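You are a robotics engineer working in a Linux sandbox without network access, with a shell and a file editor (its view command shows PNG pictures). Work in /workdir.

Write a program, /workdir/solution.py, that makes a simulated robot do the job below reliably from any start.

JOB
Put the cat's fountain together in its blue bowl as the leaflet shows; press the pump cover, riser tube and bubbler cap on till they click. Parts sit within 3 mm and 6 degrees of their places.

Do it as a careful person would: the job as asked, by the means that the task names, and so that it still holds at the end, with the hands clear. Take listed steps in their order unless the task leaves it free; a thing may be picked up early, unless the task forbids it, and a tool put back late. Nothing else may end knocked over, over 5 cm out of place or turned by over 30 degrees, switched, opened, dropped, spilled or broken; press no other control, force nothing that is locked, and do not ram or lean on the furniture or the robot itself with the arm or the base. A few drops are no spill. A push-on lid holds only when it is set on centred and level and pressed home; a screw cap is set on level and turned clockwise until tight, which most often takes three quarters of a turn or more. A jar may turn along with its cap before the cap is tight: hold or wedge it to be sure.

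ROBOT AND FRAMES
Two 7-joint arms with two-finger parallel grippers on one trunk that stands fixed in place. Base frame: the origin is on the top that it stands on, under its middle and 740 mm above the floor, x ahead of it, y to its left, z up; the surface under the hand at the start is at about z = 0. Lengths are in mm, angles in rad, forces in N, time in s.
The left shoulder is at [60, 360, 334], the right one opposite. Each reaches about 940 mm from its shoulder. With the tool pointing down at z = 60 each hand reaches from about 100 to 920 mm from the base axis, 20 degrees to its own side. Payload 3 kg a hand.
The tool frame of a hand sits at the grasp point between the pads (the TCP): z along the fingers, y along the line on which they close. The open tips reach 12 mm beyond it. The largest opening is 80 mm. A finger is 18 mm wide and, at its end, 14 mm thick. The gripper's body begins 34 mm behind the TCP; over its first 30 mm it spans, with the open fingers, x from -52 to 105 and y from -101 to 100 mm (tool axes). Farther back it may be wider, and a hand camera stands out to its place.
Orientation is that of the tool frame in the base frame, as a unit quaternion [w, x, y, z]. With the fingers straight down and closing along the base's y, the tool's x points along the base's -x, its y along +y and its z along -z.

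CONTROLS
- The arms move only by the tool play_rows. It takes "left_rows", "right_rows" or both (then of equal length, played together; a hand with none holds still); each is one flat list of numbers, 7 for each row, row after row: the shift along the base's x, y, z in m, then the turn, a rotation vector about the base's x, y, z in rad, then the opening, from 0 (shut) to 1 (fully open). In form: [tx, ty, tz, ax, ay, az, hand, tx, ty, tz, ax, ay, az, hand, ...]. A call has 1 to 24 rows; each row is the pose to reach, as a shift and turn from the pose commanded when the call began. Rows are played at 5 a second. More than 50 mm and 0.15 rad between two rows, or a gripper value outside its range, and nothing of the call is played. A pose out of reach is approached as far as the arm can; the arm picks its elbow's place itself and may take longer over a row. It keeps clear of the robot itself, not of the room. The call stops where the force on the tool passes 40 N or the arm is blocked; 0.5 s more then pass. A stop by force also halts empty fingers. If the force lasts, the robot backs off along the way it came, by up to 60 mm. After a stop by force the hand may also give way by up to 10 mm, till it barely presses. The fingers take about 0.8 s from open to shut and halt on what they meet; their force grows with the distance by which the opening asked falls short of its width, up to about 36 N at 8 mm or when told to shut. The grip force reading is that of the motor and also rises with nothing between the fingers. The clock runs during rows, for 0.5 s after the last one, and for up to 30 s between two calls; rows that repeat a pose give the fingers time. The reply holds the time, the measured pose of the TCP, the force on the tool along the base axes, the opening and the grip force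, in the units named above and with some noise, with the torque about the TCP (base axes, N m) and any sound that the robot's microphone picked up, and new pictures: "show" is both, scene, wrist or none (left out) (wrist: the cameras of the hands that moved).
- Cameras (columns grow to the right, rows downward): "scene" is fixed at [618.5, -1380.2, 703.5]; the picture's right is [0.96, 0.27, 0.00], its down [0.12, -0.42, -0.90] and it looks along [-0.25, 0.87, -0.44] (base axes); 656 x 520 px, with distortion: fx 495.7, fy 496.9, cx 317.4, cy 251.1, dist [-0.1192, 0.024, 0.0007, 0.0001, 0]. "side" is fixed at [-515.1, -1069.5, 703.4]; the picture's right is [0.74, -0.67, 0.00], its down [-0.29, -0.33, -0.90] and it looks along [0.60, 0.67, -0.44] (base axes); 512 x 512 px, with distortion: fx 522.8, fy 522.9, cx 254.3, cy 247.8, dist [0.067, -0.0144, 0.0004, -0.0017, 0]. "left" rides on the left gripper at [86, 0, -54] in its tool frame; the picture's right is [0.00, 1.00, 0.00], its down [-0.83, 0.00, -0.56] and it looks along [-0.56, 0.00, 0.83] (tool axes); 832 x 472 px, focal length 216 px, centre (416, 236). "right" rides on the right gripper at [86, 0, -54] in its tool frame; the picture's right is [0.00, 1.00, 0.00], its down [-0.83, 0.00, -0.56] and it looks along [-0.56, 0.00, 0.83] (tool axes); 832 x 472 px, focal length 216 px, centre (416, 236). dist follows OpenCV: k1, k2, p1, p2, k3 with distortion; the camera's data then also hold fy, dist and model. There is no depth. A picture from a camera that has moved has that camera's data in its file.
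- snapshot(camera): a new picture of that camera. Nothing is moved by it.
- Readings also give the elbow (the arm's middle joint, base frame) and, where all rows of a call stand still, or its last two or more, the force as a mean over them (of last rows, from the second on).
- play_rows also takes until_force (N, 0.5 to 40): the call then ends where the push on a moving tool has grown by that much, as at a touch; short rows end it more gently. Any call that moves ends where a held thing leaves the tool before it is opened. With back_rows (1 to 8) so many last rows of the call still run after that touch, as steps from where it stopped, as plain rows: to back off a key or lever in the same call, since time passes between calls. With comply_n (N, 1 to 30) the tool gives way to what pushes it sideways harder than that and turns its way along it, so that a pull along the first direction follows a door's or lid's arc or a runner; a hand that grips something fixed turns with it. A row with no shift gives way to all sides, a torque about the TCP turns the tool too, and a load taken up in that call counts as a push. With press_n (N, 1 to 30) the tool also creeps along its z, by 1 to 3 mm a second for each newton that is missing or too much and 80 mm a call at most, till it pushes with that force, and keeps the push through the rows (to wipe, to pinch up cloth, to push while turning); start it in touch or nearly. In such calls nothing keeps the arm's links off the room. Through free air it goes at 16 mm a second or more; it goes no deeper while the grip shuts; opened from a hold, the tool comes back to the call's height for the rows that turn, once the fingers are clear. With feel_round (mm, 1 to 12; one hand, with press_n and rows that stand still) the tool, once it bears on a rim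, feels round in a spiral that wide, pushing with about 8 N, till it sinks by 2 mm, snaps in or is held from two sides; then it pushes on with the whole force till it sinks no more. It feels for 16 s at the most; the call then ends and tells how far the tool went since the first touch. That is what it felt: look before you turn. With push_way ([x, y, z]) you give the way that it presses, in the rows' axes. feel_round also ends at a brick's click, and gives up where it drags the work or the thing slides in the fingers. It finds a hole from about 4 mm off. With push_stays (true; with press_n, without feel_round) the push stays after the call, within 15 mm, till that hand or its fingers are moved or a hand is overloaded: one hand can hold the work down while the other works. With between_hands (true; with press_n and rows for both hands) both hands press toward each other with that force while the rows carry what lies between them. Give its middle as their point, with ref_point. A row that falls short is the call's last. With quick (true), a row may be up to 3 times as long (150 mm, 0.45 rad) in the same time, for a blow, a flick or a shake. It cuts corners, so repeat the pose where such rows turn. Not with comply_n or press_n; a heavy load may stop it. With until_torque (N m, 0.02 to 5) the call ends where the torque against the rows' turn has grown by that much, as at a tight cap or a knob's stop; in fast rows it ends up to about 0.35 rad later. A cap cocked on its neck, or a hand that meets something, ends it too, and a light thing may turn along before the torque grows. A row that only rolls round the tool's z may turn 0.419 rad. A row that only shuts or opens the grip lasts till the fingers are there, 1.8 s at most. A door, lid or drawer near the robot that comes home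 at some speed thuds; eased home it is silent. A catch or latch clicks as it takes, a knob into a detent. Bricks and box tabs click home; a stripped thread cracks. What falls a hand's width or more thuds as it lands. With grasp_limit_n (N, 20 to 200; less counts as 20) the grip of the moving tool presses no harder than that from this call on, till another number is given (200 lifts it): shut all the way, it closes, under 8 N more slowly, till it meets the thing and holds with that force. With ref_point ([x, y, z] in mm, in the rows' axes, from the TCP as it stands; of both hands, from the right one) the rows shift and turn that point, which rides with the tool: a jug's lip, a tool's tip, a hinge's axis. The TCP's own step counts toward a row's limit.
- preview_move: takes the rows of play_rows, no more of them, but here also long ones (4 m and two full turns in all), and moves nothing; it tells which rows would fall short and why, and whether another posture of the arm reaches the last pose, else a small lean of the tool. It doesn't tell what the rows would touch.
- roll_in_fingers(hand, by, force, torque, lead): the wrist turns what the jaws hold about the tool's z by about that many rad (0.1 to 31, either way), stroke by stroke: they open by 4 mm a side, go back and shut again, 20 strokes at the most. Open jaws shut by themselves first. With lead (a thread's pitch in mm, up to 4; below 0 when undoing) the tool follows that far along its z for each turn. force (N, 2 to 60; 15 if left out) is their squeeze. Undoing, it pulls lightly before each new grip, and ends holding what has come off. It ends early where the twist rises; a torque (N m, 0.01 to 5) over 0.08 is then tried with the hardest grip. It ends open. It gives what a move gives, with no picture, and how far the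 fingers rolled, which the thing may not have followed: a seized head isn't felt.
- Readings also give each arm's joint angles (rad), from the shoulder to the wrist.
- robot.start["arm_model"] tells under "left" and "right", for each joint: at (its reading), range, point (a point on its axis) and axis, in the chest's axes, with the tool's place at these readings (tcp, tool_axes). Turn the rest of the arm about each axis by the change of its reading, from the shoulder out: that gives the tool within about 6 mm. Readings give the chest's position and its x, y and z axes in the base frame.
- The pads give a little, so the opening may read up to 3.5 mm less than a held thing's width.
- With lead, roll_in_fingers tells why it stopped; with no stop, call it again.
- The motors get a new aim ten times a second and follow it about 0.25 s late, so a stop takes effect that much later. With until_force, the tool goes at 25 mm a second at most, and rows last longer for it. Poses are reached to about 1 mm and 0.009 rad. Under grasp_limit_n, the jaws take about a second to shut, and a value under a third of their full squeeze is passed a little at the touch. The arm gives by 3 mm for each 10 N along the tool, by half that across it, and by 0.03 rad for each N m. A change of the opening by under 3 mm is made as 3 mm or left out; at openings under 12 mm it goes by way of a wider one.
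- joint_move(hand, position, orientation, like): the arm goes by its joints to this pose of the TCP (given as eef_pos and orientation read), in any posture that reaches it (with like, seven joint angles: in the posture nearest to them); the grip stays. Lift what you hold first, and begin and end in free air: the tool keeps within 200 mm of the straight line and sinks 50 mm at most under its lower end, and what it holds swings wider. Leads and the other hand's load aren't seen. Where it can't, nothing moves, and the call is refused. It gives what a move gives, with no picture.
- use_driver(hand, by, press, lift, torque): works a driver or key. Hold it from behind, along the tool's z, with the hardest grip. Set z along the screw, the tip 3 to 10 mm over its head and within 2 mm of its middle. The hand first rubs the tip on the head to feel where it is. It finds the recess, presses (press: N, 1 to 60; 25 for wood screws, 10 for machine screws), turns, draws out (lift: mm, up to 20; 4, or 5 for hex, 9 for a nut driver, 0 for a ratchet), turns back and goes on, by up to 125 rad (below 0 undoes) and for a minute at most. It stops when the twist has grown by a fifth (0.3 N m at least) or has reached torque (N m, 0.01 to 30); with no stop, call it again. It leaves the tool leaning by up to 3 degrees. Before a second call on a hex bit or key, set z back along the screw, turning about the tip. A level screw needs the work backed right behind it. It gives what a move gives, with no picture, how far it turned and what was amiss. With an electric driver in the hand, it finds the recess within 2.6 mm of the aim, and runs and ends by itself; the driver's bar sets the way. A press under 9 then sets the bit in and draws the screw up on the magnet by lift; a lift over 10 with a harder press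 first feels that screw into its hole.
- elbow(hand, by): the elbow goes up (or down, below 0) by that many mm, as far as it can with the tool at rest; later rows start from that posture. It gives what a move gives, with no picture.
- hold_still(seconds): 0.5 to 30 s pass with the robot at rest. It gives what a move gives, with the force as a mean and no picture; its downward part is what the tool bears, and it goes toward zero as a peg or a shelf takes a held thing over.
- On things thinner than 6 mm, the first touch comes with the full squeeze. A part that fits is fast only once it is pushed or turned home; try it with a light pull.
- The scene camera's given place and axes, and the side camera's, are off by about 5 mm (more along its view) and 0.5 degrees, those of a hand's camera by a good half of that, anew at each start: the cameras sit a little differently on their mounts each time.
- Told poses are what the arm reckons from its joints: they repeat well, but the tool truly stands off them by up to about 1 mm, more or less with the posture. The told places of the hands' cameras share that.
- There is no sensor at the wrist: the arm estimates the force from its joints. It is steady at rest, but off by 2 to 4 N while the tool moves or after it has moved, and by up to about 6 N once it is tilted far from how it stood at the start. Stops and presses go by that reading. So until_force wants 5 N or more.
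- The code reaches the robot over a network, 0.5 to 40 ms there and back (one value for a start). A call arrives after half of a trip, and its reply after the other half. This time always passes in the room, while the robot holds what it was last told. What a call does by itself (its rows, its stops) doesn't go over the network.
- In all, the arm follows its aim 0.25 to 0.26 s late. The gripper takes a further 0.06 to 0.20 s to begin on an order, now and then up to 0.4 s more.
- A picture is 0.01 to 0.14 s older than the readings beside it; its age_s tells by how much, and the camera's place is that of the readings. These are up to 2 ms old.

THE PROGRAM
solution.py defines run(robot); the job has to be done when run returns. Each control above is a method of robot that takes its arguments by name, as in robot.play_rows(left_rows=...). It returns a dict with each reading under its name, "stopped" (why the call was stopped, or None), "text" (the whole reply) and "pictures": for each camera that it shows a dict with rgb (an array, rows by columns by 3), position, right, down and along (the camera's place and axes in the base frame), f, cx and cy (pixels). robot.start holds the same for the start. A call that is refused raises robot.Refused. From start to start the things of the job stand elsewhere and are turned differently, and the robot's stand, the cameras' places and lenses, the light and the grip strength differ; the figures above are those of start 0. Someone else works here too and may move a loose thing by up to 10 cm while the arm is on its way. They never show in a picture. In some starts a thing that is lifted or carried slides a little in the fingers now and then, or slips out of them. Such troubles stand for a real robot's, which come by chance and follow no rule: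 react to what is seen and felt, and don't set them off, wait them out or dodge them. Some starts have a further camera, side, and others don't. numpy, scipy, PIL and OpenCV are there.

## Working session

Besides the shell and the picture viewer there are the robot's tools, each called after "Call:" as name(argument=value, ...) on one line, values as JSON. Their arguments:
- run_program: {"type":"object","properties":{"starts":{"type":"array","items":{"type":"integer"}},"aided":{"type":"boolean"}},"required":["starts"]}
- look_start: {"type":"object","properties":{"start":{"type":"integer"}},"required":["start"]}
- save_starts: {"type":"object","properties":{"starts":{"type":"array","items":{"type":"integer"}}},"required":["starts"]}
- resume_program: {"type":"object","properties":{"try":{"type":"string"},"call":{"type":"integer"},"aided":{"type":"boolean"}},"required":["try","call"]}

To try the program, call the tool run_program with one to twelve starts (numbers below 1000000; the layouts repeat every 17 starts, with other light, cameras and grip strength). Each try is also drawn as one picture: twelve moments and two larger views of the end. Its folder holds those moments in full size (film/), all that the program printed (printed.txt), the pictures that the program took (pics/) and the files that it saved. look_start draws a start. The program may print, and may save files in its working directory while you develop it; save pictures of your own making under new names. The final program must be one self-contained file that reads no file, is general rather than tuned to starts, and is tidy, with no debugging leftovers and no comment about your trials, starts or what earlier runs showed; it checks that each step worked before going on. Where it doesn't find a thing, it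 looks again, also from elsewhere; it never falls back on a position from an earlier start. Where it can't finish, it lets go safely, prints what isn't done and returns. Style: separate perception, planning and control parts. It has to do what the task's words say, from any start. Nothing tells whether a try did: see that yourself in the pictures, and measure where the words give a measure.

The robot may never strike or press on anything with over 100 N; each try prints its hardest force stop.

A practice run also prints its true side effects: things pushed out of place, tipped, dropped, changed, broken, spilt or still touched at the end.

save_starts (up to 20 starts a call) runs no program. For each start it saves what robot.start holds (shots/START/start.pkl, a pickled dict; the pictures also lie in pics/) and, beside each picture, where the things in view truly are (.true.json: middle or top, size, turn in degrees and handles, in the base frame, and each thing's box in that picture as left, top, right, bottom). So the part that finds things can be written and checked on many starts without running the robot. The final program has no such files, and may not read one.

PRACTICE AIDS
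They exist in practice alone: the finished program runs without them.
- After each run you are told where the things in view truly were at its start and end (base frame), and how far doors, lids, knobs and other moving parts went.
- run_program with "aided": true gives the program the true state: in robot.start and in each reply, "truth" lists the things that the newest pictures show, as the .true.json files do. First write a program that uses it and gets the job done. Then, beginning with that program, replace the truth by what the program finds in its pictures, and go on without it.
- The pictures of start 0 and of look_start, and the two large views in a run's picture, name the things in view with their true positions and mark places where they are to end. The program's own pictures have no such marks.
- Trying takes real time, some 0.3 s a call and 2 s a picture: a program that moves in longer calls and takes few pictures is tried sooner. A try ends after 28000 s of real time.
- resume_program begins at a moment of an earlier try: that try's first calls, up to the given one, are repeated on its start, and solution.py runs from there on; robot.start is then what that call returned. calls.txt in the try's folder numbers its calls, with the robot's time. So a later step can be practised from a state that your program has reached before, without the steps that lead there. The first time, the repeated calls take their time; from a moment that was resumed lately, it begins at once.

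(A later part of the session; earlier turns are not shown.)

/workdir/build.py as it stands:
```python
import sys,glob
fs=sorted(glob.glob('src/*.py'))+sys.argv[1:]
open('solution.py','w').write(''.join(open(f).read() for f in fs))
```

```bash
cd /workdir && cat dev/rec.py dev/main.py dev/drop.py dev/lg.sh && python3 build.py dev/rec.py dev/main.py && cp -r src old/src_039
```

```text
# ---- development only: recorder ----
import pickle, time
np.set_printoptions(precision=2, suppress=True, linewidth=170)
class Recorder:
    def __init__(s, robot):
        s._r = robot; s.start = robot.start; s.Refused = robot.Refused; s.n = 0; s.state = {}; s.truth = {}; s.tag = ''; s.log = []; s.extra = {}
        s._upd(robot.start)
    def _upd(s, r):
        s.state.update({k: v for k, v in r.items() if k.startswith(('left_', 'right_', 'time'))})
        for t in r.get('truth', []):
            if 'size' in t:
                n = t['name']
                if n == 'charcoal cartridge':
                    ks = [m for m in ('c1', 'c2') if m in s.truth]
                    d = [np.linalg.norm(np.subtract(s.truth[m]['centre'], t['centre'])) for m in ks]
                    n = 'c%d' % (len(ks) + 1) if len(ks) < 2 and min(d + [99]) > 20 else ks[int(np.argmin(d))]
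                s.truth[n] = t
    def __getattr__(s, name):
        f = getattr(s._r, name)
        def call(**kw):
            s.n += 1
            try: r = f(**kw)
            except s.Refused as e:
                s.log.append((s.n, name, 'REFUSED %s' % e, np.round(kw.get('like', 0), 2))); s._flush(); raise
            s._upd(r)
            if name == 'snapshot':
                pic = r['pictures'][kw['camera']]
                nm = 's%03d_%s' % (s.n, s.tag or kw['camera'])
                cv2.imwrite(nm + '.png', pic['rgb'][:, :, ::-1])
                pickle.dump({**s.state, 'truth': r.get('truth'), 'cam': {k: v for k, v in pic.items() if k != 'rgb'}, 'hand': kw['camera'], **s.extra}, open(nm + '.pkl', 'wb'))
                s.log.append((s.n, name, nm))
            else:
                h = kw.get('hand') or ('left' if 'left_rows' in kw else 'right')
                extra = [l for l in r['text'].split('\n') if not l.startswith(('left_', 'right_', 'chest', 'time', 'truth', 'right joints allow', 'head pan', 'stopped in', 'stops so', 'left joints allow'))]
                opts = {k: v for k, v in kw.items() if k not in ('left_rows', 'right_rows', 'hand', 'position', 'orientation', 'like')}
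                st = s.state
                s.log.append((s.n, name, h[0], 't', st['time'], st[h + '_eef_pos'], 'q', np.round(st[h + '_joint angles'], 2).tolist(), 'F', st[h + '_force'], 'w', st[h + '_grip_width'], st[h + '_gripper_force'], opts or '', (r['stopped'] or '')[:90], extra or ''))
            s._flush()
            return r
        return call
    def _flush(s):
        with open('log.txt', 'a') as f:
            for l in s.log: print(*l, file=f)
        s.log = []

    def note(s, *a):
        s.log.append(('   #',) + a); s._flush()
def m6(p): return np.r_[p.at, 100 * Rotation.from_matrix(p.axes).as_rotvec()]
def tiltof(p): return np.degrees(p.axes[:2, 2])

# ---- development only: logging of the job ----
import functools, traceback, sys
def tshort(t):
    if t is None: return None
    if isinstance(t, Thing): return '%s %s tilt%.1f s%.2f' % (t.kind.name.split()[-1][:5], np.round(t.pose.at, 1), np.degrees(t.tilt), t.support)
    if isinstance(t, Pose): return str(np.round(t.at, 1))
    if isinstance(t, Transfer): return 'lean %.0f h %.0f %.0f roll %.0f put %s q %s %s' % (np.degrees(np.arctan2(t.grip.axes[0, 2], -t.grip.axes[2, 2])), np.degrees(yaw_of(t.take.frame)), np.degrees(yaw_of(t.put.frame)), np.degrees(np.arccos(t.take.frame.axes[2, 2].clip(-1, 1))), np.round(t.put.frame.at), t.take.joints, t.put.joints)
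    if isinstance(t, (list, tuple)): return '; '.join(str(tshort(u)) for u in t)
    return str(t)[:60]
REC = [None]; JOB = [None]
def logged(owner, name, show=None, tag=False):
    f = getattr(owner, name) if owner else globals()[name]
    @functools.wraps(f)
    def g(*a, **k):
        r = REC[0]
        if tag: r.tag = name + '_' + (JOB[0].to_do[0].name.split()[-1] if JOB[0].to_do else '')
        t0 = time.time(); out = f(*a, **k)
        if show: r.note(name, show(out, *a), *(['%.0fs' % (time.time() - t0)] if time.time() - t0 > 3 else []))
        return out
    setattr(owner, name, g) if owner else globals().__setitem__(name, g)
def tr(kind):
    T = REC[0].truth; ns = ['c1', 'c2'] if kind is CARTRIDGE else ['fountain bowl'] if kind is BOWL else [kind.name]
    return ' '.join('T%s z%s t%s' % (T[n]['centre'][:2], T[n]['foot_top_z'][0], T[n].get('tilt')) for n in ns if n in T)
_look = Job.look
def look(s):
    r = REC[0]; r.extra = dict(mount=m6(s.mount).tolist(), held=s.held and (s.held.kind.name, m6(s.held.pose).tolist()),
        things=[(t.kind.name, m6(t.pose).tolist()) for t in s.table.things()])
    r.tag = sys._getframe(1 + 2 * (sys._getframe(1).f_code.co_name == 'look_from' and sys._getframe(2).f_code.co_name == 'view_of')).f_code.co_name + '_' + (s.to_do[0].name.split()[-1] if s.to_do else '')
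    return _look(s)
Job.look = look
_sight = sight; LAST = []
def sight(*a, **k):
    out = _sight(*a, **k); LAST.append(out); del LAST[:-5]; return out
logged(None, 'calibrate', lambda o, *a: '%s %s' % (m6(o[0]), tshort(o[1])))
logged(Survey, 'inventory', lambda o, *a: tshort(o))
logged(Handling, 'fitting', lambda o, s, t, *a: '===== %s %s' % (tshort(t), tshort(o)))
logged(Handling, 'staging', lambda o, *a: tshort(o))
logged(Handling, 'making_room', lambda o, *a: o)
logged(Job, 'slide_bowl', lambda o, s, *a: tshort(LAST[-2:]) + tr(BOWL))
logged(Planner, 'route', lambda o, s, a, b, ar, lv=False: '%s %s' % (o and len(o), lv))
logged(Job, 'examine', lambda o, s, g: '%s -> %s %s | %s %s' % (g.spot.round(), tshort(o), o and o.middle.round(), tr(g.kind), g.kind.name.split()[-1]))
logged(Job, 'confirm', lambda o, *a: tshort(o) + ' ' + tr(o.kind))
logged(Job, 'watch_held', lambda o, s, v: '%s in grip %s %s s%.2f %.2f' % (o.kind.name.split()[-1][:5], s.grip.carrying(s.held.pose).at, tiltof(s.grip.carrying(s.held.pose)), LAST[-2].support, LAST[-1].support))
logged(Job, 'aim', lambda o, s: tshort(o) + ' | ' + tshort([l for l in LAST[-3:] if l.kind.name != s.held.kind.name]))
logged(Job, 'check_seated', lambda o, s, l: tshort([x for x in LAST if x.kind is l.kind]) + ' ' + tr(l.kind))
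_T = Trouble.__init__
def _init(s, *a):
    _T(s, *a); REC[0] and REC[0].note('!!!!! TROUBLE', *a, '| last:', tshort(LAST[-2:]))
Trouble.__init__ = _init
_install = Job.install
def install(s):
    save(s, 'pre'); _install(s)
    if len(s.table.fitted) > UPTO: raise StopIteration
def save(s, tag):
    pickle.dump(dict(mount=m6(s.mount), fitted=[(t.kind.name, m6(t.pose)) for t in s.table.fitted], loose=[(t.kind.name, m6(t.pose)) for t in s.table.loose], leaflet_x=s.table.leaflet_x, at_bowl=s.at_bowl), open('state_%d_%d.pkl' % (len(s.table.fitted) - 1, REC[0].n), 'wb'))
Job.install = install
UPTO = 99
def run(robot):
    REC[0] = Recorder(robot); JOB[0] = j = Job(REC[0]); t0 = time.time()
    try: j.run()
    except StopIteration: pass
    except Exception: print(traceback.format_exc()[-900:])
    print('real %.0f s, robot %.0f s' % (time.time() - t0, REC[0].state['time']))

# ---- development only: let parts fall on purpose, to practise the recovery ----
DROPPED = []; DICE = np.random.default_rng(int(time.time() * 1000) % 100000)
_carry = Job.carry
def carry(s, station):
    n = len(s.table.fitted)
    if sys._getframe(1).f_code.co_name == 'install' and n not in DROPPED and n > FIRST and DICE.random() < SHARE.get(s.held.kind.name.split()[-1], 0.6):
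        DROPPED.append(n)
        around = replace(s.handling.around(s.held.kind.width, held=s.held), travel_gap=12.0)
        way = s.planner.route(s.arm.joints, station.joints, around, True)
        if way:
            way = [s.arm.joints] + way; u = DICE.uniform(*ALONG) * (len(way) - 1); k = int(u)
            for q in way[1:k + 1] + [way[k] + (u - k) * (way[k + 1] - way[k])]: s.arm.move_joints(q)
            p = s.arm.pose; d = unit((station.frame.at - p.at) * (1, 1, 0))
            s.arm.opening = s.held.kind.width + 8
            s.arm.play([p.shifted(d * 8 * i + UP * i) for i in (1, 2, 3)])
            print('DROP', s.held.kind.name, p.at.round()); REC[0].note('DROP', s.held.kind.name, p.at.round())
            raise Trouble('dropped')
    return _carry(s, station)
Job.carry = carry
SHARE = {"holder": 0.6, "disc": 0.6, "motor": 0.5, "cover": 0.6, "impeller": 0.7, "sleeve": 0.7, "tube": 0.7, "cartridge": 0.7, "cup": 0.9, "cap": 0.9}; ALONG = (0.05, 0.85); FIRST = DICE.choice([0, 0, 3, 4, 6, 8])
#!/bin/bash
# short log: notes and calls with options.  usage: lg.sh RUNPREFIX [width]
f=runs/$1/log.txt
grep -v -e ' snapshot ' $f | grep -e '#' -e '{' -e REFUSED -e stopped -e heard -e short | sed -E "s/ q \[[^]]*\] F/ F/; s/play_rows r //; s/  +/ /g; s/\[ /[/g; s/'//g; s/, push_way: \[0, 0, -1\]//" | cut -c1-${2:-200}
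```

Call:
run_program(starts=[415,416,417,418,419,420,421,422,423,424,425,426])

```text
start 415: the program ran to its end; ended at 496 s after 336 calls; force stops 0; side effects: none; picture: runs/039_start415/film.png
truly, at the start (base frame, mm): fountain bowl middle [310.0, -350.0, 30.0], turned -90.0 degrees; pump motor middle [148.0, -236.0, 11.0], turned -108.0 degrees; impeller middle [172.0, -438.0, 18.0], turned -122.0 degrees; foam sleeve middle [218.0, -574.0, 13.0], turned -89.0 degrees; filter holder middle [375.0, -560.0, 11.0], turned -65.0 degrees; charcoal cartridge middle [141.0, -525.0, 8.0], turned -83.0 degrees; charcoal cartridge middle [123.0, -706.0, 8.0], turned -99.0 degrees; drinking disc middle [366.0, -132.0, 11.0], turned -90.0 degrees; spout cup middle [100.0, -112.0, 14.0], turned -55.0 degrees; pump cover middle [215.0, -175.0, 15.0], turned -100.0 degrees; riser tube middle [240.0, -703.0, 35.0], turned -64.0 degrees; bubbler cap middle [384.0, -754.0, 8.0], turned -74.0 degrees; yellow t-shirt middle [416.0, 261.0, 2.0], its own corners (two of the hem, then the upper outer ends) [[166.0, 398.0, 2.0], [207.0, 67.0, 2.0], [561.0, 24.0, 3.0], [499.0, 525.0, 3.0]], the middle of its top edge [617.0, 285.0, 2.0], 100% lying open; fountain leaflet middle [604.0, -400.0, 133.0], turned -90.0 degrees
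truly, at the end (base frame, mm): fountain bowl middle [310.0, -350.0, 30.0], turned -90.0 degrees; pump motor middle [311.0, -350.0, 17.0], turned -176.0 degrees; impeller middle [311.0, -350.0, 25.0], turned 30.0 degrees; foam sleeve middle [310.0, -350.0, 19.0], turned -42.0 degrees; filter holder middle [310.0, -350.0, 47.0], turned -90.0 degrees; charcoal cartridge middle [310.0, -294.0, 47.0], turned 41.0 degrees; charcoal cartridge middle [310.0, -405.0, 47.0], turned 10.0 degrees; drinking disc middle [311.0, -350.0, 65.0], turned -90.0 degrees; spout cup middle [311.0, -350.0, 90.0], turned -26.0 degrees; pump cover middle [311.0, -350.0, 39.0], turned -175.0 degrees; riser tube middle [311.0, -350.0, 78.0], turned -154.0 degrees; bubbler cap middle [311.0, -350.0, 113.0], turned -150.0 degrees; yellow t-shirt middle [416.0, 261.0, 2.0], its own corners (two of the hem, then the upper outer ends) [[166.0, 398.0, 2.0], [207.0, 67.0, 2.0], [561.0, 24.0, 3.0], [499.0, 525.0, 3.0]], the middle of its top edge [617.0, 285.0, 2.0], 100% lying open; impeller stand middle [172.0, -438.0, 6.0], turned -122.0 degrees; fountain leaflet middle [604.0, -400.0, 133.0], turned -90.0 degrees; white clothespin middle [235.0, 15.0, 8.0], turned 14.0 degrees
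pump motor: the fingers missed it
The fountain is assembled.
real 712 s, robot 496 s

start 416: the program ran to its end; ended at 410 s after 279 calls; force stops 0; side effects: none; picture: runs/039_start416/film.png
truly, at the start (base frame, mm): fountain bowl middle [310.0, -450.0, 30.0], turned -90.0 degrees; pump motor middle [192.0, -302.0, 11.0], turned -80.0 degrees; impeller middle [157.0, -527.0, 18.0], turned -101.0 degrees; foam sleeve middle [170.0, -605.0, 13.0], turned -74.0 degrees; filter holder middle [375.0, -660.0, 11.0], turned -65.0 degrees; charcoal cartridge middle [158.0, -754.0, 8.0], turned -113.0 degrees; charcoal cartridge middle [154.0, -688.0, 8.0], turned -93.0 degrees; drinking disc middle [381.0, -233.0, 11.0], turned -88.0 degrees; spout cup middle [106.0, -207.0, 14.0], turned -96.0 degrees; pump cover middle [251.0, -292.0, 15.0], turned -63.0 degrees; riser tube middle [234.0, -746.0, 35.0], turned -58.0 degrees; bubbler cap middle [283.0, -852.0, 8.0], turned -98.0 degrees; yellow t-shirt middle [416.0, 161.0, 2.0], its own corners (two of the hem, then the upper outer ends) [[166.0, 298.0, 2.0], [207.0, -33.0, 2.0], [561.0, -76.0, 3.0], [499.0, 425.0, 3.0]], the middle of its top edge [617.0, 185.0, 2.0], 100% lying open; impeller stand middle [157.0, -527.0, 6.0], turned -101.0 degrees
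truly, at the end (base frame, mm): fountain bowl middle [310.0, -450.0, 30.0], turned -90.0 degrees; pump motor middle [311.0, -450.0, 17.0], turned -149.0 degrees; impeller middle [310.0, -450.0, 25.0], turned 1.0 degrees; foam sleeve middle [309.0, -451.0, 19.0], turned -57.0 degrees; filter holder middle [311.0, -450.0, 47.0], turned -90.0 degrees; charcoal cartridge middle [311.0, -394.0, 47.0], turned -108.0 degrees; charcoal cartridge middle [310.0, -505.0, 47.0], turned 32.0 degrees; drinking disc middle [310.0, -450.0, 65.0], turned 137.0 degrees; spout cup middle [310.0, -450.0, 90.0], turned 130.0 degrees; pump cover middle [311.0, -450.0, 39.0], turned -34.0 degrees; riser tube middle [311.0, -450.0, 78.0], turned -162.0 degrees; bubbler cap middle [311.0, -450.0, 113.0], turned -173.0 degrees; yellow t-shirt middle [416.0, 161.0, 2.0], its own corners (two of the hem, then the upper outer ends) [[166.0, 298.0, 2.0], [207.0, -33.0, 2.0], [561.0, -76.0, 3.0], [499.0, 425.0, 3.0]], the middle of its top edge [617.0, 185.0, 2.0], 100% lying open; impeller stand middle [157.0, -527.0, 6.0], turned -101.0 degrees; fountain leaflet middle [604.0, -500.0, 133.0], turned -90.0 degrees; folded blue t-shirt middle [448.0, 572.0, 31.0], turned -89.0 degrees
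The fountain is assembled.
real 634 s, robot 410 s

start 417: the program ran to its end; ended at 458 s after 310 calls; force stops 0; side effects: none; picture: runs/039_start417/film.png
truly, at the start (base frame, mm): fountain bowl middle [310.0, -350.0, 30.0], turned -90.0 degrees; pump motor middle [191.0, -205.0, 11.0], turned -91.0 degrees; impeller middle [134.0, -442.0, 18.0], turned -120.0 degrees; foam sleeve middle [201.0, -554.0, 13.0], turned -92.0 degrees; filter holder middle [375.0, -560.0, 11.0], turned -65.0 degrees; charcoal cartridge middle [94.0, -526.0, 8.0], turned -88.0 degrees; charcoal cartridge middle [172.0, -724.0, 8.0], turned -78.0 degrees; drinking disc middle [398.0, -126.0, 11.0], turned -91.0 degrees; spout cup middle [206.0, -83.0, 14.0], turned -106.0 degrees; pump cover middle [132.0, -228.0, 15.0], turned -78.0 degrees; riser tube middle [382.0, -728.0, 35.0], turned -85.0 degrees; bubbler cap middle [319.0, -799.0, 8.0], turned -90.0 degrees; fountain leaflet middle [604.0, -400.0, 133.0], turned -90.0 degrees; white clothespin middle [235.0, 15.0, 8.0], turned 14.0 degrees
truly, at the end (base frame, mm): fountain bowl middle [310.0, -350.0, 30.0], turned -90.0 degrees; impeller middle [311.0, -350.0, 25.0], turned -75.0 degrees; foam sleeve middle [309.0, -350.0, 19.0], turned -37.0 degrees; filter holder middle [310.0, -350.0, 47.0], turned -90.0 degrees; charcoal cartridge middle [310.0, -295.0, 47.0], turned 52.0 degrees; charcoal cartridge middle [310.0, -405.0, 47.0], turned 32.0 degrees; drinking disc middle [310.0, -350.0, 65.0], turned -76.0 degrees; spout cup middle [311.0, -350.0, 90.0], turned 179.0 degrees; riser tube middle [311.0, -350.0, 78.0], turned -175.0 degrees; bubbler cap middle [311.0, -350.0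, 113.0], turned -149.0 degrees; yellow t-shirt middle [416.0, 261.0, 2.0], its own corners (two of the hem, then the upper outer ends) [[166.0, 398.0, 2.0], [207.0, 67.0, 2.0], [561.0, 24.0, 3.0], [499.0, 525.0, 3.0]], the middle of its top edge [617.0, 285.0, 2.0], 100% lying open; impeller stand middle [134.0, -442.0, 6.0], turned -120.0 degrees; fountain leaflet middle [604.0, -400.0, 133.0], turned -90.0 degrees; white clothespin middle [235.0, 15.0, 8.0], turned 14.0 degrees; folded blue t-shirt middle [448.0, 672.0, 31.0], turned -89.0 degrees; folded green t-shirt middle [446.0, 675.0, 10.0], turned -91.0 degrees
The fountain is assembled.
real 690 s, robot 458 s

start 418: the program ran to its end; ended at 387 s after 273 calls; force stops 0; side effects: none; picture: runs/039_start418/film.png
truly, at the start (base frame, mm): fountain bowl middle [355.0, -347.0, 30.0], turned -92.0 degrees; pump motor middle [135.0, -254.0, 11.0], turned -117.0 degrees; impeller middle [164.0, -478.0, 18.0], turned -110.0 degrees; foam sleeve middle [202.0, -559.0, 13.0], turned -99.0 degrees; filter holder middle [375.0, -560.0, 11.0], turned -65.0 degrees; charcoal cartridge middle [179.0, -629.0, 8.0], turned -100.0 degrees; charcoal cartridge middle [232.0, -727.0, 8.0], turned -112.0 degrees; drinking disc middle [396.0, -141.0, 11.0], turned -86.0 degrees; spout cup middle [152.0, -129.0, 14.0], turned -119.0 degrees; pump cover middle [239.0, -181.0, 15.0], turned -102.0 degrees; riser tube middle [339.0, -744.0, 35.0], turned -76.0 degrees; bubbler cap middle [349.0, -796.0, 8.0], turned -95.0 degrees; fountain leaflet middle [604.0, -388.0, 133.0], turned -90.0 degrees; impeller stand middle [164.0, -478.0, 6.0], turned -110.0 degrees; white clothespin middle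 [235.0, 15.0, 8.0], turned 14.0 degrees
truly, at the end (base frame, mm): fountain bowl middle [355.0, -347.0, 30.0], turned -92.0 degrees; pump motor middle [355.0, -348.0, 17.0], turned 150.0 degrees; foam sleeve middle [355.0, -347.0, 19.0], turned 5.0 degrees; filter holder middle [356.0, -347.0, 47.0], turned 89.0 degrees; charcoal cartridge middle [357.0, -292.0, 47.0], turned 164.0 degrees; charcoal cartridge middle [355.0, -402.0, 47.0], turned -33.0 degrees; drinking disc middle [356.0, -348.0, 65.0], turned 124.0 degrees; spout cup middle [356.0, -348.0, 90.0], turned -120.0 degrees; riser tube middle [355.0, -348.0, 78.0], turned -76.0 degrees; bubbler cap middle [355.0, -348.0, 113.0], turned -63.0 degrees; yellow t-shirt middle [416.0, 261.0, 2.0], its own corners (two of the hem, then the upper outer ends) [[166.0, 398.0, 2.0], [207.0, 67.0, 2.0], [561.0, 24.0, 3.0], [499.0, 525.0, 3.0]], the middle of its top edge [617.0, 285.0, 2.0], 100% lying open; impeller stand middle [164.0, -478.0, 6.0], turned -110.0 degrees; white clothespin middle [235.0, 15.0, 8.0], turned 14.0 degrees; fountain leaflet middle [604.0, -388.0, 133.0], turned -90.0 degrees; folded blue t-shirt middle [448.0, 672.0, 31.0], turned -89.0 degrees; folded green t-shirt middle [446.0, 675.0, 10.0], turned -91.0 degrees
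The fountain is assembled.
real 563 s, robot 387 s

start 419: the program ran to its end; ended at 507 s after 343 calls; force stops 0; side effects: none; picture: runs/039_start419/film.png
truly, at the start (base frame, mm): fountain bowl middle [334.0, -395.0, 30.0], turned -87.0 degrees; pump motor middle [198.0, -351.0, 11.0], turned -105.0 degrees; impeller middle [189.0, -500.0, 18.0], turned -75.0 degrees; foam sleeve middle [211.0, -607.0, 13.0], turned -69.0 degrees; filter holder middle [375.0, -610.0, 11.0], turned -65.0 degrees; charcoal cartridge middle [118.0, -597.0, 8.0], turned -73.0 degrees; charcoal cartridge middle [173.0, -723.0, 8.0], turned -81.0 degrees; drinking disc middle [379.0, -168.0, 11.0], turned -98.0 degrees; spout cup middle [140.0, -215.0, 14.0], turned -54.0 degrees; pump cover middle [223.0, -204.0, 15.0], turned -63.0 degrees; riser tube middle [285.0, -761.0, 35.0], turned -67.0 degrees; bubbler cap middle [264.0, -843.0, 8.0], turned -94.0 degrees; yellow t-shirt middle [416.0, 211.0, 2.0], its own corners (two of the hem, then the upper outer ends) [[166.0, 348.0, 2.0], [207.0, 17.0, 2.0], [561.0, -26.0, 3.0], [499.0, 475.0, 3.0]], the middle of its top edge [617.0, 235.0, 2.0], 100% lying open; white clothespin middle [235.0, -35.0, 8.0], turned 14.0 degrees
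truly, at the end (base frame, mm): fountain bowl middle [334.0, -395.0, 30.0], turned -87.0 degrees; pump motor middle [335.0, -395.0, 17.0], turned 45.0 degrees; impeller middle [336.0, -395.0, 25.0], turned -11.0 degrees; foam sleeve middle [334.0, -394.0, 19.0], turned -9.0 degrees; filter holder middle [335.0, -394.0, 47.0], turned -90.0 degrees; charcoal cartridge middle [335.0, -339.0, 47.0], turned -9.0 degrees; charcoal cartridge middle [334.0, -450.0, 47.0], turned 30.0 degrees; drinking disc middle [335.0, -394.0, 65.0], turned 126.0 degrees; spout cup middle [335.0, -395.0, 90.0], turned -54.0 degrees; riser tube middle [335.0, -395.0, 78.0], turned -172.0 degrees; bubbler cap middle [335.0, -395.0, 113.0], turned -153.0 degrees; yellow t-shirt middle [416.0, 211.0, 2.0], its own corners (two of the hem, then the upper outer ends) [[166.0, 348.0, 2.0], [207.0, 17.0, 2.0], [561.0, -26.0, 3.0], [499.0, 475.0, 3.0]], the middle of its top edge [617.0, 235.0, 2.0], 100% lying open; impeller stand middle [189.0, -500.0, 6.0], turned -75.0 degrees; fountain leaflet middle [605.0, -460.0, 133.0], turned -91.0 degrees; folded blue t-shirt middle [448.0, 622.0, 31.0], turned -89.0 degrees; folded green t-shirt middle [446.0, 625.0, 10.0], turned -91.0 degrees
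pump cover: it is not where it was seen
pump cover: the right arm was stopped on its way: stopped (right hand): the held thing left the tool; the commanded pose is now the measured one
filter holder: it slipped out of the fingers
The fountain is assembled.
real 724 s, robot 506 s

start 420: the program ran to its end; ended at 473 s after 322 calls; force stops 0; side effects: none; picture: runs/039_start420/film.png
truly, at the start (base frame, mm): fountain bowl middle [312.0, -346.0, 30.0], turned -89.0 degrees; pump motor middle [179.0, -295.0, 11.0], turned -69.0 degrees; impeller middle [197.0, -480.0, 18.0], turned -86.0 degrees; foam sleeve middle [225.0, -563.0, 13.0], turned -90.0 degrees; filter holder middle [375.0, -560.0, 11.0], turned -65.0 degrees; charcoal cartridge middle [143.0, -654.0, 8.0], turned -121.0 degrees; charcoal cartridge middle [175.0, -751.0, 8.0], turned -65.0 degrees; drinking disc middle [367.0, -126.0, 11.0], turned -91.0 degrees; spout cup middle [136.0, -82.0, 14.0], turned -105.0 degrees; pump cover middle [175.0, -227.0, 15.0], turned -98.0 degrees; riser tube middle [168.0, -581.0, 35.0], turned -80.0 degrees; bubbler cap middle [390.0, -725.0, 8.0], turned -87.0 degrees; white clothespin middle [235.0, 15.0, 8.0], turned 14.0 degrees; yellow t-shirt middle [416.0, 261.0, 2.0], its own corners (two of the hem, then the upper outer ends) [[166.0, 398.0, 2.0], [207.0, 67.0, 2.0], [561.0, 24.0, 3.0], [499.0, 525.0, 3.0]], the middle of its top edge [617.0, 285.0, 2.0], 100% lying open; fountain leaflet middle [604.0, -400.0, 133.0], turned -90.0 degrees
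truly, at the end (base frame, mm): fountain bowl middle [312.0, -343.0, 30.0], turned -88.0 degrees; pump motor middle [313.0, -342.0, 17.0], turned -124.0 degrees; impeller middle [313.0, -343.0, 25.0], turned 1.0 degrees; foam sleeve middle [312.0, -343.0, 19.0], turned -120.0 degrees; filter holder middle [312.0, -343.0, 47.0], turned -90.0 degrees; charcoal cartridge middle [312.0, -288.0, 47.0], turned -124.0 degrees; charcoal cartridge middle [313.0, -398.0, 47.0], turned 45.0 degrees; drinking disc middle [313.0, -343.0, 65.0], turned -91.0 degrees; spout cup middle [313.0, -342.0, 90.0], turned 180.0 degrees; pump cover middle [313.0, -342.0, 39.0], turned -97.0 degrees; riser tube middle [313.0, -342.0, 78.0], turned -4.0 degrees; bubbler cap middle [313.0, -342.0, 113.0], turned -147.0 degrees; yellow t-shirt middle [416.0, 261.0, 2.0], its own corners (two of the hem, then the upper outer ends) [[166.0, 398.0, 2.0], [207.0, 67.0, 2.0], [561.0, 24.0, 3.0], [499.0, 525.0, 3.0]], the middle of its top edge [617.0, 285.0, 2.0], 100% lying open; impeller stand middle [198.0, -480.0, 6.0], turned -86.0 degrees; fountain leaflet middle [604.0, -400.0, 133.0], turned -90.0 degrees; white clothespin middle [235.0, 15.0, 8.0], turned 14.0 degrees
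The fountain is assembled.
real 683 s, robot 473 s

start 421: the program ran to its end; ended at 459 s after 313 calls; force stops 0; side effects: none; picture: runs/039_start421/film.png
truly, at the start (base frame, mm): fountain bowl middle [314.0, -348.0, 30.0], turned -89.0 degrees; pump motor middle [143.0, -249.0, 11.0], turned -121.0 degrees; impeller middle [221.0, -487.0, 18.0], turned -81.0 degrees; foam sleeve middle [225.0, -563.0, 13.0], turned -90.0 degrees; filter holder middle [375.0, -560.0, 11.0], turned -65.0 degrees; charcoal cartridge middle [146.0, -512.0, 8.0], turned -84.0 degrees; charcoal cartridge middle [183.0, -635.0, 8.0], turned -106.0 degrees; drinking disc middle [392.0, -137.0, 11.0], turned -100.0 degrees; spout cup middle [114.0, -116.0, 14.0], turned -102.0 degrees; pump cover middle [226.0, -116.0, 15.0], turned -88.0 degrees; riser tube middle [188.0, -726.0, 35.0], turned -110.0 degrees; bubbler cap middle [281.0, -782.0, 8.0], turned -96.0 degrees; fountain leaflet middle [604.0, -400.0, 133.0], turned -90.0 degrees
truly, at the end (base frame, mm): fountain bowl middle [314.0, -348.0, 30.0], turned -89.0 degrees; pump motor middle [314.0, -347.0, 17.0], turned -129.0 degrees; impeller middle [315.0, -347.0, 25.0], turned 30.0 degrees; foam sleeve middle [314.0, -348.0, 19.0], turned -15.0 degrees; filter holder middle [315.0, -347.0, 47.0], turned -90.0 degrees; charcoal cartridge middle [314.0, -402.0, 47.0], turned -83.0 degrees; charcoal cartridge middle [314.0, -292.0, 47.0], turned -102.0 degrees; drinking disc middle [314.0, -348.0, 65.0], turned -85.0 degrees; spout cup middle [314.0, -348.0, 90.0], turned 137.0 degrees; pump cover middle [314.0, -347.0, 39.0], turned -178.0 degrees; riser tube middle [314.0, -347.0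, 78.0], turned -169.0 degrees; bubbler cap middle [314.0, -347.0, 113.0], turned -155.0 degrees; yellow t-shirt middle [416.0, 261.0, 2.0], its own corners (two of the hem, then the upper outer ends) [[166.0, 398.0, 2.0], [207.0, 67.0, 2.0], [561.0, 24.0, 3.0], [499.0, 525.0, 3.0]], the middle of its top edge [617.0, 285.0, 2.0], 100% lying open; impeller stand middle [221.0, -487.0, 6.0], turned -81.0 degrees; fountain leaflet middle [604.0, -400.0, 133.0], turned -90.0 degrees; white clothespin middle [235.0, 15.0, 8.0], turned 14.0 degrees
pump cover: it is not where it was seen
The fountain is assembled.
real 664 s, robot 459 s

start 422: the simulator could not run this start; take another

start 423: the program ran to its end; ended at 497 s after 334 calls; force stops 0; side effects: none; picture: runs/039_start423/film.png
truly, at the start (base frame, mm): fountain bowl middle [330.0, -345.0, 30.0], turned -89.0 degrees; pump motor middle [193.0, -241.0, 11.0], turned -95.0 degrees; impeller middle [195.0, -394.0, 18.0], turned -81.0 degrees; foam sleeve middle [225.0, -563.0, 13.0], turned -90.0 degrees; filter holder middle [375.0, -560.0, 11.0], turned -65.0 degrees; charcoal cartridge middle [151.0, -511.0, 8.0], turned -59.0 degrees; charcoal cartridge middle [348.0, -735.0, 8.0], turned -107.0 degrees; drinking disc middle [383.0, -136.0, 11.0], turned -88.0 degrees; spout cup middle [185.0, -61.0, 14.0], turned -80.0 degrees; pump cover middle [215.0, -186.0, 15.0], turned -79.0 degrees; riser tube middle [216.0, -632.0, 35.0], turned -102.0 degrees; bubbler cap middle [237.0, -708.0, 8.0], turned -109.0 degrees; fountain leaflet middle [606.0, -379.0, 133.0], turned -90.0 degrees
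truly, at the end (base frame, mm): fountain bowl middle [329.0, -342.0, 30.0], turned -85.0 degrees; foam sleeve middle [349.0, -459.0, 15.0], turned -30.0 degrees; filter holder middle [375.0, -560.0, 11.0], turned -65.0 degrees; charcoal cartridge middle [151.0, -511.0, 8.0], turned -59.0 degrees; charcoal cartridge middle [348.0, -735.0, 8.0], turned -107.0 degrees; drinking disc middle [383.0, -136.0, 11.0], turned -88.0 degrees; spout cup middle [185.0, -61.0, 14.0], turned -80.0 degrees; pump cover middle [329.0, -342.0, 39.0], turned -139.0 degrees; riser tube middle [216.0, -632.0, 35.0], turned -102.0 degrees; bubbler cap middle [237.0, -708.0, 8.0], turned -109.0 degrees; yellow t-shirt middle [416.0, 261.0, 2.0], its own corners (two of the hem, then the upper outer ends) [[166.0, 398.0, 2.0], [207.0, 67.0, 2.0], [561.0, 24.0, 3.0], [499.0, 525.0, 3.0]], the middle of its top edge [617.0, 285.0, 2.0], 100% lying open; white clothespin middle [235.0, 15.0, 8.0], turned 14.0 degrees; impeller stand middle [195.0, -394.0, 6.0], turned -81.0 degrees; folded blue t-shirt middle [448.0, 672.0, 31.0], turned -89.0 degrees; folded green t-shirt middle [446.0, 675.0, 10.0], turned -91.0 degrees; red tin middle [250.0, 650.0, 18.0], turned -90.0 degrees
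pump cover: it is not where it was seen
foam sleeve: it slipped out of the fingers
foam sleeve: it is not where it was seen
foam sleeve: it is not where it was seen
foam sleeve: it is not where it was seen
foam sleeve: it is not where it was seen
foam sleeve: it is not where it was seen
foam sleeve: it is not where it was seen
Not done: foam sleeve, riser tube, filter holder, charcoal cartridge, charcoal cartridge, drinking disc, spout cup, bubbler cap
real 654 s, robot 497 s

start 424: the program ran to its end; ended at 552 s after 374 calls; force stops 0; side effects: none; picture: runs/039_start424/film.png
truly, at the start (base frame, mm): fountain bowl middle [310.0, -350.0, 30.0], turned -90.0 degrees; pump motor middle [167.0, -311.0, 11.0], turned -119.0 degrees; impeller middle [152.0, -414.0, 18.0], turned -108.0 degrees; foam sleeve middle [225.0, -563.0, 13.0], turned -90.0 degrees; filter holder middle [375.0, -560.0, 11.0], turned -65.0 degrees; charcoal cartridge middle [155.0, -561.0, 8.0], turned -111.0 degrees; charcoal cartridge middle [166.0, -668.0, 8.0], turned -111.0 degrees; drinking disc middle [375.0, -140.0, 11.0], turned -91.0 degrees; spout cup middle [147.0, -149.0, 14.0], turned -73.0 degrees; pump cover middle [253.0, -128.0, 15.0], turned -90.0 degrees; riser tube middle [229.0, -669.0, 35.0], turned -112.0 degrees; bubbler cap middle [358.0, -793.0, 8.0], turned -118.0 degrees; fountain leaflet middle [604.0, -400.0, 133.0], turned -90.0 degrees
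truly, at the end (base frame, mm): fountain bowl middle [315.0, -358.0, 30.0], turned -107.0 degrees; foam sleeve middle [315.0, -358.0, 19.0], turned -15.0 degrees; filter holder middle [315.0, -358.0, 47.0], turned -90.0 degrees; charcoal cartridge middle [314.0, -302.0, 47.0], turned -31.0 degrees; charcoal cartridge middle [314.0, -413.0, 47.0], turned -16.0 degrees; drinking disc middle [315.0, -358.0, 65.0], turned -106.0 degrees; spout cup middle [315.0, -357.0, 90.0], turned -133.0 degrees; pump cover middle [315.0, -357.0, 39.0], turned -180.0 degrees; riser tube middle [315.0, -357.0, 78.0], turned 84.0 degrees; bubbler cap middle [315.0, -357.0, 113.0], turned 167.0 degrees; yellow t-shirt middle [416.0, 261.0, 2.0], its own corners (two of the hem, then the upper outer ends) [[166.0, 398.0, 2.0], [207.0, 67.0, 2.0], [561.0, 24.0, 3.0], [499.0, 525.0, 3.0]], the middle of its top edge [617.0, 285.0, 2.0], 100% lying open; fountain leaflet middle [604.0, -400.0, 133.0], turned -90.0 degrees; impeller stand middle [152.0, -414.0, 6.0], turned -108.0 degrees; white clothespin middle [235.0, 15.0, 8.0], turned 14.0 degrees; folded blue t-shirt middle [448.0, 672.0, 31.0], turned -89.0 degrees; folded green t-shirt middle [446.0, 675.0, 10.0], turned -91.0 degrees
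pump motor: there is no way to grip it
The fountain is assembled.
real 781 s, robot 552 s

start 425: the program ran to its end; ended at 464 s after 317 calls; force stops 0; side effects: none; picture: runs/039_start425/film.png
truly, at the start (base frame, mm): fountain bowl middle [295.0, -346.0, 30.0], turned -91.0 degrees; pump motor middle [240.0, -209.0, 11.0], turned -78.0 degrees; impeller middle [137.0, -472.0, 18.0], turned -126.0 degrees; foam sleeve middle [225.0, -563.0, 13.0], turned -90.0 degrees; filter holder middle [375.0, -560.0, 11.0], turned -65.0 degrees; charcoal cartridge middle [109.0, -635.0, 8.0], turned -129.0 degrees; charcoal cartridge middle [209.0, -671.0, 8.0], turned -80.0 degrees; drinking disc middle [393.0, -149.0, 11.0], turned -91.0 degrees; spout cup middle [235.0, -74.0, 14.0], turned -115.0 degrees; pump cover middle [119.0, -163.0, 15.0], turned -65.0 degrees; riser tube middle [167.0, -575.0, 35.0], turned -64.0 degrees; bubbler cap middle [191.0, -785.0, 8.0], turned -108.0 degrees; fountain leaflet middle [605.0, -379.0, 133.0], turned -90.0 degrees; white clothespin middle [235.0, 15.0, 8.0], turned 14.0 degrees
truly, at the end (base frame, mm): fountain bowl middle [295.0, -346.0, 30.0], turned -91.0 degrees; impeller middle [296.0, -346.0, 25.0], turned 45.0 degrees; foam sleeve middle [295.0, -347.0, 19.0], turned -54.0 degrees; filter holder middle [295.0, -347.0, 47.0], turned -90.0 degrees; charcoal cartridge middle [295.0, -402.0, 47.0], turned -9.0 degrees; charcoal cartridge middle [295.0, -292.0, 47.0], turned -74.0 degrees; drinking disc middle [295.0, -345.0, 65.0], turned -91.0 degrees; spout cup middle [295.0, -345.0, 90.0], turned 27.0 degrees; pump cover middle [295.0, -346.0, 39.0], turned -141.0 degrees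; riser tube middle [295.0, -346.0, 78.0], turned 11.0 degrees; bubbler cap middle [295.0, -346.0, 113.0], turned -153.0 degrees; yellow t-shirt middle [416.0, 261.0, 2.0], its own corners (two of the hem, then the upper outer ends) [[166.0, 398.0, 2.0], [207.0, 67.0, 2.0], [561.0, 24.0, 3.0], [499.0, 525.0, 3.0]], the middle of its top edge [617.0, 285.0, 2.0], 100% lying open; impeller stand middle [137.0, -472.0, 6.0], turned -126.0 degrees; white clothespin middle [235.0, 15.0, 8.0], turned 14.0 degrees; fountain leaflet middle [605.0, -379.0, 133.0], turned -90.0 degrees; folded blue t-shirt middle [448.0, 672.0, 31.0], turned -89.0 degrees
The fountain is assembled.
real 706 s, robot 464 s

start 426: the program ran to its end; ended at 580 s after 386 calls; force stops 1, the hardest at 40 N; side effects: none; picture: runs/039_start426/film.png
truly, at the start (base frame, mm): fountain bowl middle [310.0, -350.0, 30.0], turned -90.0 degrees; pump motor middle [173.0, -330.0, 11.0], turned -95.0 degrees; impeller middle [144.0, -457.0, 18.0], turned -72.0 degrees; foam sleeve middle [221.0, -539.0, 13.0], turned -94.0 degrees; filter holder middle [375.0, -560.0, 11.0], turned -65.0 degrees; charcoal cartridge middle [168.0, -647.0, 8.0], turned -88.0 degrees; charcoal cartridge middle [219.0, -732.0, 8.0], turned -55.0 degrees; drinking disc middle [381.0, -145.0, 11.0], turned -98.0 degrees; spout cup middle [97.0, -115.0, 14.0], turned -128.0 degrees; pump cover middle [101.0, -193.0, 15.0], turned -116.0 degrees; riser tube middle [161.0, -573.0, 35.0], turned -73.0 degrees; bubbler cap middle [402.0, -719.0, 8.0], turned -67.0 degrees; fountain leaflet middle [604.0, -400.0, 133.0], turned -90.0 degrees; white clothespin middle [235.0, 15.0, 8.0], turned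 14.0 degrees
truly, at the end (base frame, mm): fountain bowl middle [318.0, -350.0, 30.0], turned -100.0 degrees; pump motor middle [319.0, -350.0, 17.0], turned 28.0 degrees; impeller middle [319.0, -349.0, 25.0], turned 166.0 degrees; foam sleeve middle [317.0, -350.0, 19.0], turned -62.0 degrees; filter holder middle [318.0, -350.0, 47.0], turned -89.0 degrees; charcoal cartridge middle [318.0, -294.0, 47.0], turned -82.0 degrees; charcoal cartridge middle [319.0, -405.0, 47.0], turned 51.0 degrees; drinking disc middle [318.0, -350.0, 65.0], turned 100.0 degrees; spout cup middle [319.0, -350.0, 90.0], turned -98.0 degrees; pump cover middle [319.0, -350.0, 39.0], turned -161.0 degrees; riser tube middle [319.0, -350.0, 78.0], turned -13.0 degrees; bubbler cap middle [319.0, -350.0, 113.0], turned -139.0 degrees; yellow t-shirt middle [416.0, 261.0, 2.0], its own corners (two of the hem, then the upper outer ends) [[166.0, 398.0, 2.0], [207.0, 67.0, 2.0], [561.0, 24.0, 3.0], [499.0, 525.0, 3.0]], the middle of its top edge [617.0, 285.0, 2.0], 100% lying open; impeller stand middle [144.0, -457.0, 6.0], turned -72.0 degrees; fountain leaflet middle [604.0, -400.0, 133.0], turned -90.0 degrees; white clothespin middle [235.0, 15.0, 8.0], turned 14.0 degrees
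pump motor: there is no way to grip it
pump motor: something is in the fingers' way
The fountain is assembled.
real 815 s, robot 580 s
```

```bash
cd /workdir; bash dev/lg.sh 039_start423 230 | sed -n '/===== sleev/,$p' | head -70; ls runs/039_start423 | tail -50
```

```text
 # fitting ===== sleev [225.8 -562.6 -0. ] tilt0.0 s0.86 lean 0 h 135 -150 roll 0 put [328. -342. 6.] q [-1.16 0.32 0.42 2.63 2.6 -0.26 0.56] [-0.59 0.25 0.79 2.61 2.67 -0.39 0.1 ]
 # route 3 False
 # confirm sleev [224.6 -562.9 0.4] tilt0.0 s0.85 
160 t 241.9 [224.7, -562.5, 23.4] F [-0.2, 0.5, 1.2] w 67.2 0.0 {until_force: 10} 
161 t 243.4 [224.7, -562.5, 23.6] F [-0.1, 0.6, 1.8] w 50.0 6.0 {grasp_limit_n: 40} 
162 hold_still r t 245.9 [224.7, -562.5, 23.6] F [-0.2, 0.5, 1.6] w 50.0 4.9 {seconds: 2.0} 
163 hold_still r t 246.9 [224.7, -562.5, 23.6] F [-0.2, 0.6, 1.5] w 50.4 6.0 {seconds: 0.5} 
164 hold_still r t 247.9 [224.7, -562.5, 23.6] F [-0.1, 0.4, 1.6] w 50.0 5.7 {seconds: 0.5} 
166 t 249.7 [225.0, -563.4, 24.3] F [-0.6, 0.1, -0.1] w 67.2 0.1 {until_force: 10} 
167 t 251.6 [224.9, -563.1, 24.4] F [-0.9, -0.6, 0.7] w 49.2 2.1 {grasp_limit_n: 40} 
168 hold_still r t 254.1 [224.9, -563.1, 24.4] F [-0.9, -0.5, 0.9] w 49.2 1.5 {seconds: 2.0} 
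169 hold_still r t 255.1 [224.9, -563.1, 24.4] F [-0.9, -0.6, 0.7] w 49.2 1.8 {seconds: 0.5} 
170 hold_still r t 256.1 [224.9, -563.1, 24.4] F [-0.9, -0.5, 0.8] w 49.2 1.8 {seconds: 0.5} 
 # route 2 True
172 joint_move r t 260.0 [346.2, -457.4, 126.1] F [-1.0, -0.9, 0.3] w 42.4 11.2 stopped (right hand): the held thing left the tool; the commanded pose is now the measured [stopped (right hand): the held thing left the tool; the co
173 joint_move r t 260.7 [346.2, -457.4, 126.0] F [-1.0, -1.0, 0.3] w 48.8 0.1 [heard: thud]
175 hold_still r t 263.2 [328.2, -341.9, 93.0] F [-0.5, -0.8, 0.1] w 48.8 0.1 {seconds: 0.5} 
176 hold_still r t 264.2 [328.2, -341.9, 93.0] F [-0.5, -0.9, 0.0] w 48.8 0.1 {seconds: 0.5} 
177 hold_still r t 265.2 [328.2, -341.9, 93.0] F [-0.4, -0.9, 0.0] w 48.8 0.1 {seconds: 0.5} 
 # !!!!! TROUBLE it slipped out of the fingers | last: sleev [224.6 -562.9 0.4] tilt0.0 s0.85; sleev [224.6 -562.9 0.4] tilt0.0 s0.85
178 hold_still r t 266.2 [328.2, -341.9, 93.0] F [-0.6, -0.9, 0.0] w 48.8 0.1 {seconds: 0.5} 
179 hold_still r t 267.2 [328.2, -341.9, 93.0] F [-0.5, -0.8, 0.0] w 48.8 0.2 {seconds: 0.5} 
180 hold_still r t 268.2 [328.2, -341.9, 93.0] F [-0.5, -0.8, 0.0] w 48.8 0.1 {seconds: 0.5} 
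181 t 269.4 [327.9, -341.2, 109.9] F [0.0, -0.9, 0.1] w 48.8 0.0 {until_force: 15} 
 # route 3 False
 # route 1 False
 # route 1 False
 # route 1 False
 # route 1 False
 # inventory disc [382.3 -135.4 -0. ] tilt0.0 s0.78; holde [375.3 -558.5 0. ] tilt0.0 s0.75; cup [184.8 -60.8 0. ] tilt0.0 s0.93; cap [237.5 -707.1 -0. ] tilt0.0 s0.87; tube [216.2 -631.9 -0. ] tilt0.0 s0.85; stand [195.5 -394. -0
 # route 1 False
 # route 1 False
 # examine [349. -459. 0.] -> sleev [349.5 -459.4 0. ] tilt0.0 s0.72 [350. -459. 13.] | sleeve 15s
 # fitting ===== sleev [349.5 -459.4 0. ] tilt0.0 s0.72 lean 0 h 105 -150 roll 0 put [328. -342. 6.] q [-0.64 0.41 0.44 2.48 2.61 -0.34 1.57] [-0.59 0.25 0.79 2.61 2.67 -0.39 0.1 ]
 # route 2 False
 # !!!!! TROUBLE it is not where it was seen | last: sleev [349.4 -457.7 0.3] tilt0.0 s0.30; sleev [349. -456.2 0.1] tilt0.0 s0.26
206 t 306.6 [349.0, -458.5, 109.5] F [-0.8, -0.1, -1.2] w 66.8 0.2 {until_force: 15} 
 # route 1 False
 # route 1 False
 # route 1 False
 # route 1 False
 # route 1 False
 # inventory disc [382.3 -135.4 -0. ] tilt0.0 s0.78; holde [375.3 -558.5 0. ] tilt0.0 s0.75; cup [184.8 -60.8 0. ] tilt0.0 s0.93; cap [237.5 -707.1 -0. ] tilt0.0 s0.87; tube [216.2 -631.9 -0. ] tilt0.0 s0.85; stand [195.5 -394. -0
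 # route 1 False
 # route 1 False
 # examine [350. -459. 0.] -> sleev [349.8 -460.1 0. ] tilt0.0 s0.70 [350. -460. 13.] | sleeve 15s
 # fitting ===== sleev [349.8 -460.1 0. ] tilt0.0 s0.70 lean 0 h 104 -150 roll 0 put [328. -342. 6.] q [-0.65 0.41 0.45 2.48 2.6 -0.34 1.61] [-0.59 0.25 0.79 2.61 2.67 -0.39 0.1 ]
 # route 2 False
 # !!!!! TROUBLE it is not where it was seen | last: sleev [349.8 -457.9 0.4] tilt0.0 s0.29; sleev [349.3 -455.5 0.1] tilt0.0 s0.26
230 t 343.0 [349.8, -459.7, 110.0] F [-0.5, -1.2, 0.0] w 66.8 0.1 {until_force: 15} 
 # route 1 False
 # route 1 False
 # route 1 False
 # route 1 False
 # route 1 False
 # inventory disc [382.3 -135.4 -0. ] tilt0.0 s0.78; holde [375.3 -558.5 0. ] tilt0.0 s0.75; cup [184.8 -60.8 0. ] tilt0.0 s0.93; cap [237.5 -707.1 -0. ] tilt0.0 s0.87; tube [216.2 -631.9 -0. ] tilt0.0 s0.85; stand [195.5 -394. -0
 # route 1 False
 # route 1 False
 # examine [349. -459. 0.] -> sleev [349.6 -460. 0. ] tilt0.0 s0.71 [350. -460. 13.] | sleeve 13s
 # fitting ===== sleev [349.6 -460. 0. ] tilt0.0 s0.71 lean 0 h 105 -150 roll 0 put [328. -342. 6.] q [-0.63 0.41 0.43 2.47 2.62 -0.34 1.57] [-0.59 0.25 0.79 2.61 2.67 -0.39 0.1 ]
 # route 2 False
 # !!!!! TROUBLE it is not where it was seen | last: sleev [349.4 -457.9 0.3] tilt0.0 s0.27; sleev [348.6 -456. 0.1] tilt0.0 s0.24
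254 t 377.8 [349.8, -459.8, 110.4] F [-0.7, -0.8, 1.3] w 66.8 0.0 {until_force: 15} 
 # route 1 False
 # route 1 False
 # route 1 False
 # route 1 False
 # route 1 False
 # inventory disc [382.3 -135.4 -0. ] tilt0.0 s0.78; holde [375.3 -558.5 0. ] tilt0.0 s0.75; cup [184.8 -60.8 0. ] tilt0.0 s0.93; cap [237.5 -707.1 -0. ] tilt0.0 s0.87; tube [216.2 -631.9 -0. ] tilt0.0 s0.85; stand [195.5 -394. -0
 # route 1 False
s269_look_from_sleeve.pkl
s269_look_from_sleeve.png
s273_look_from_sleeve.pkl
s273_look_from_sleeve.png
s281_fetch_sleeve.pkl
s281_fetch_sleeve.png
s287_look_from_sleeve.pkl
s287_look_from_sleeve.png
s289_look_from_sleeve.pkl
s289_look_from_sleeve.png
s291_look_from_sleeve.pkl
s291_look_from_sleeve.png
s293_look_from_sleeve.pkl
s293_look_from_sleeve.png
s295_look_from_sleeve.pkl
s295_look_from_sleeve.png
s297_look_from_sleeve.pkl
s297_look_from_sleeve.png
s301_look_from_sleeve.pkl
s301_look_from_sleeve.png
s305_fetch_sleeve.pkl
s305_fetch_sleeve.png
s311_look_from_sleeve.pkl
s311_look_from_sleeve.png
s313_look_from_sleeve.pkl
s313_look_from_sleeve.png
s315_look_from_sleeve.pkl
s315_look_from_sleeve.png
s317_look_from_sleeve.pkl
s317_look_from_sleeve.png
s319_look_from_sleeve.pkl
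s319_look_from_sleeve.png
s321_look_from_sleeve.pkl
s321_look_from_sleeve.png
s325_look_from_sleeve.pkl
s325_look_from_sleeve.png
s329_fetch_sleeve.pkl
s329_fetch_sleeve.png
solution.py
state_0_22.pkl
state_1_41.pkl
state_2_111.pkl
state_2_136.pkl
state_3_154.pkl
state_3_201.pkl
state_3_225.pkl
state_3_249.pkl
state_3_273.pkl
state_3_301.pkl
state_3_325.pkl
```

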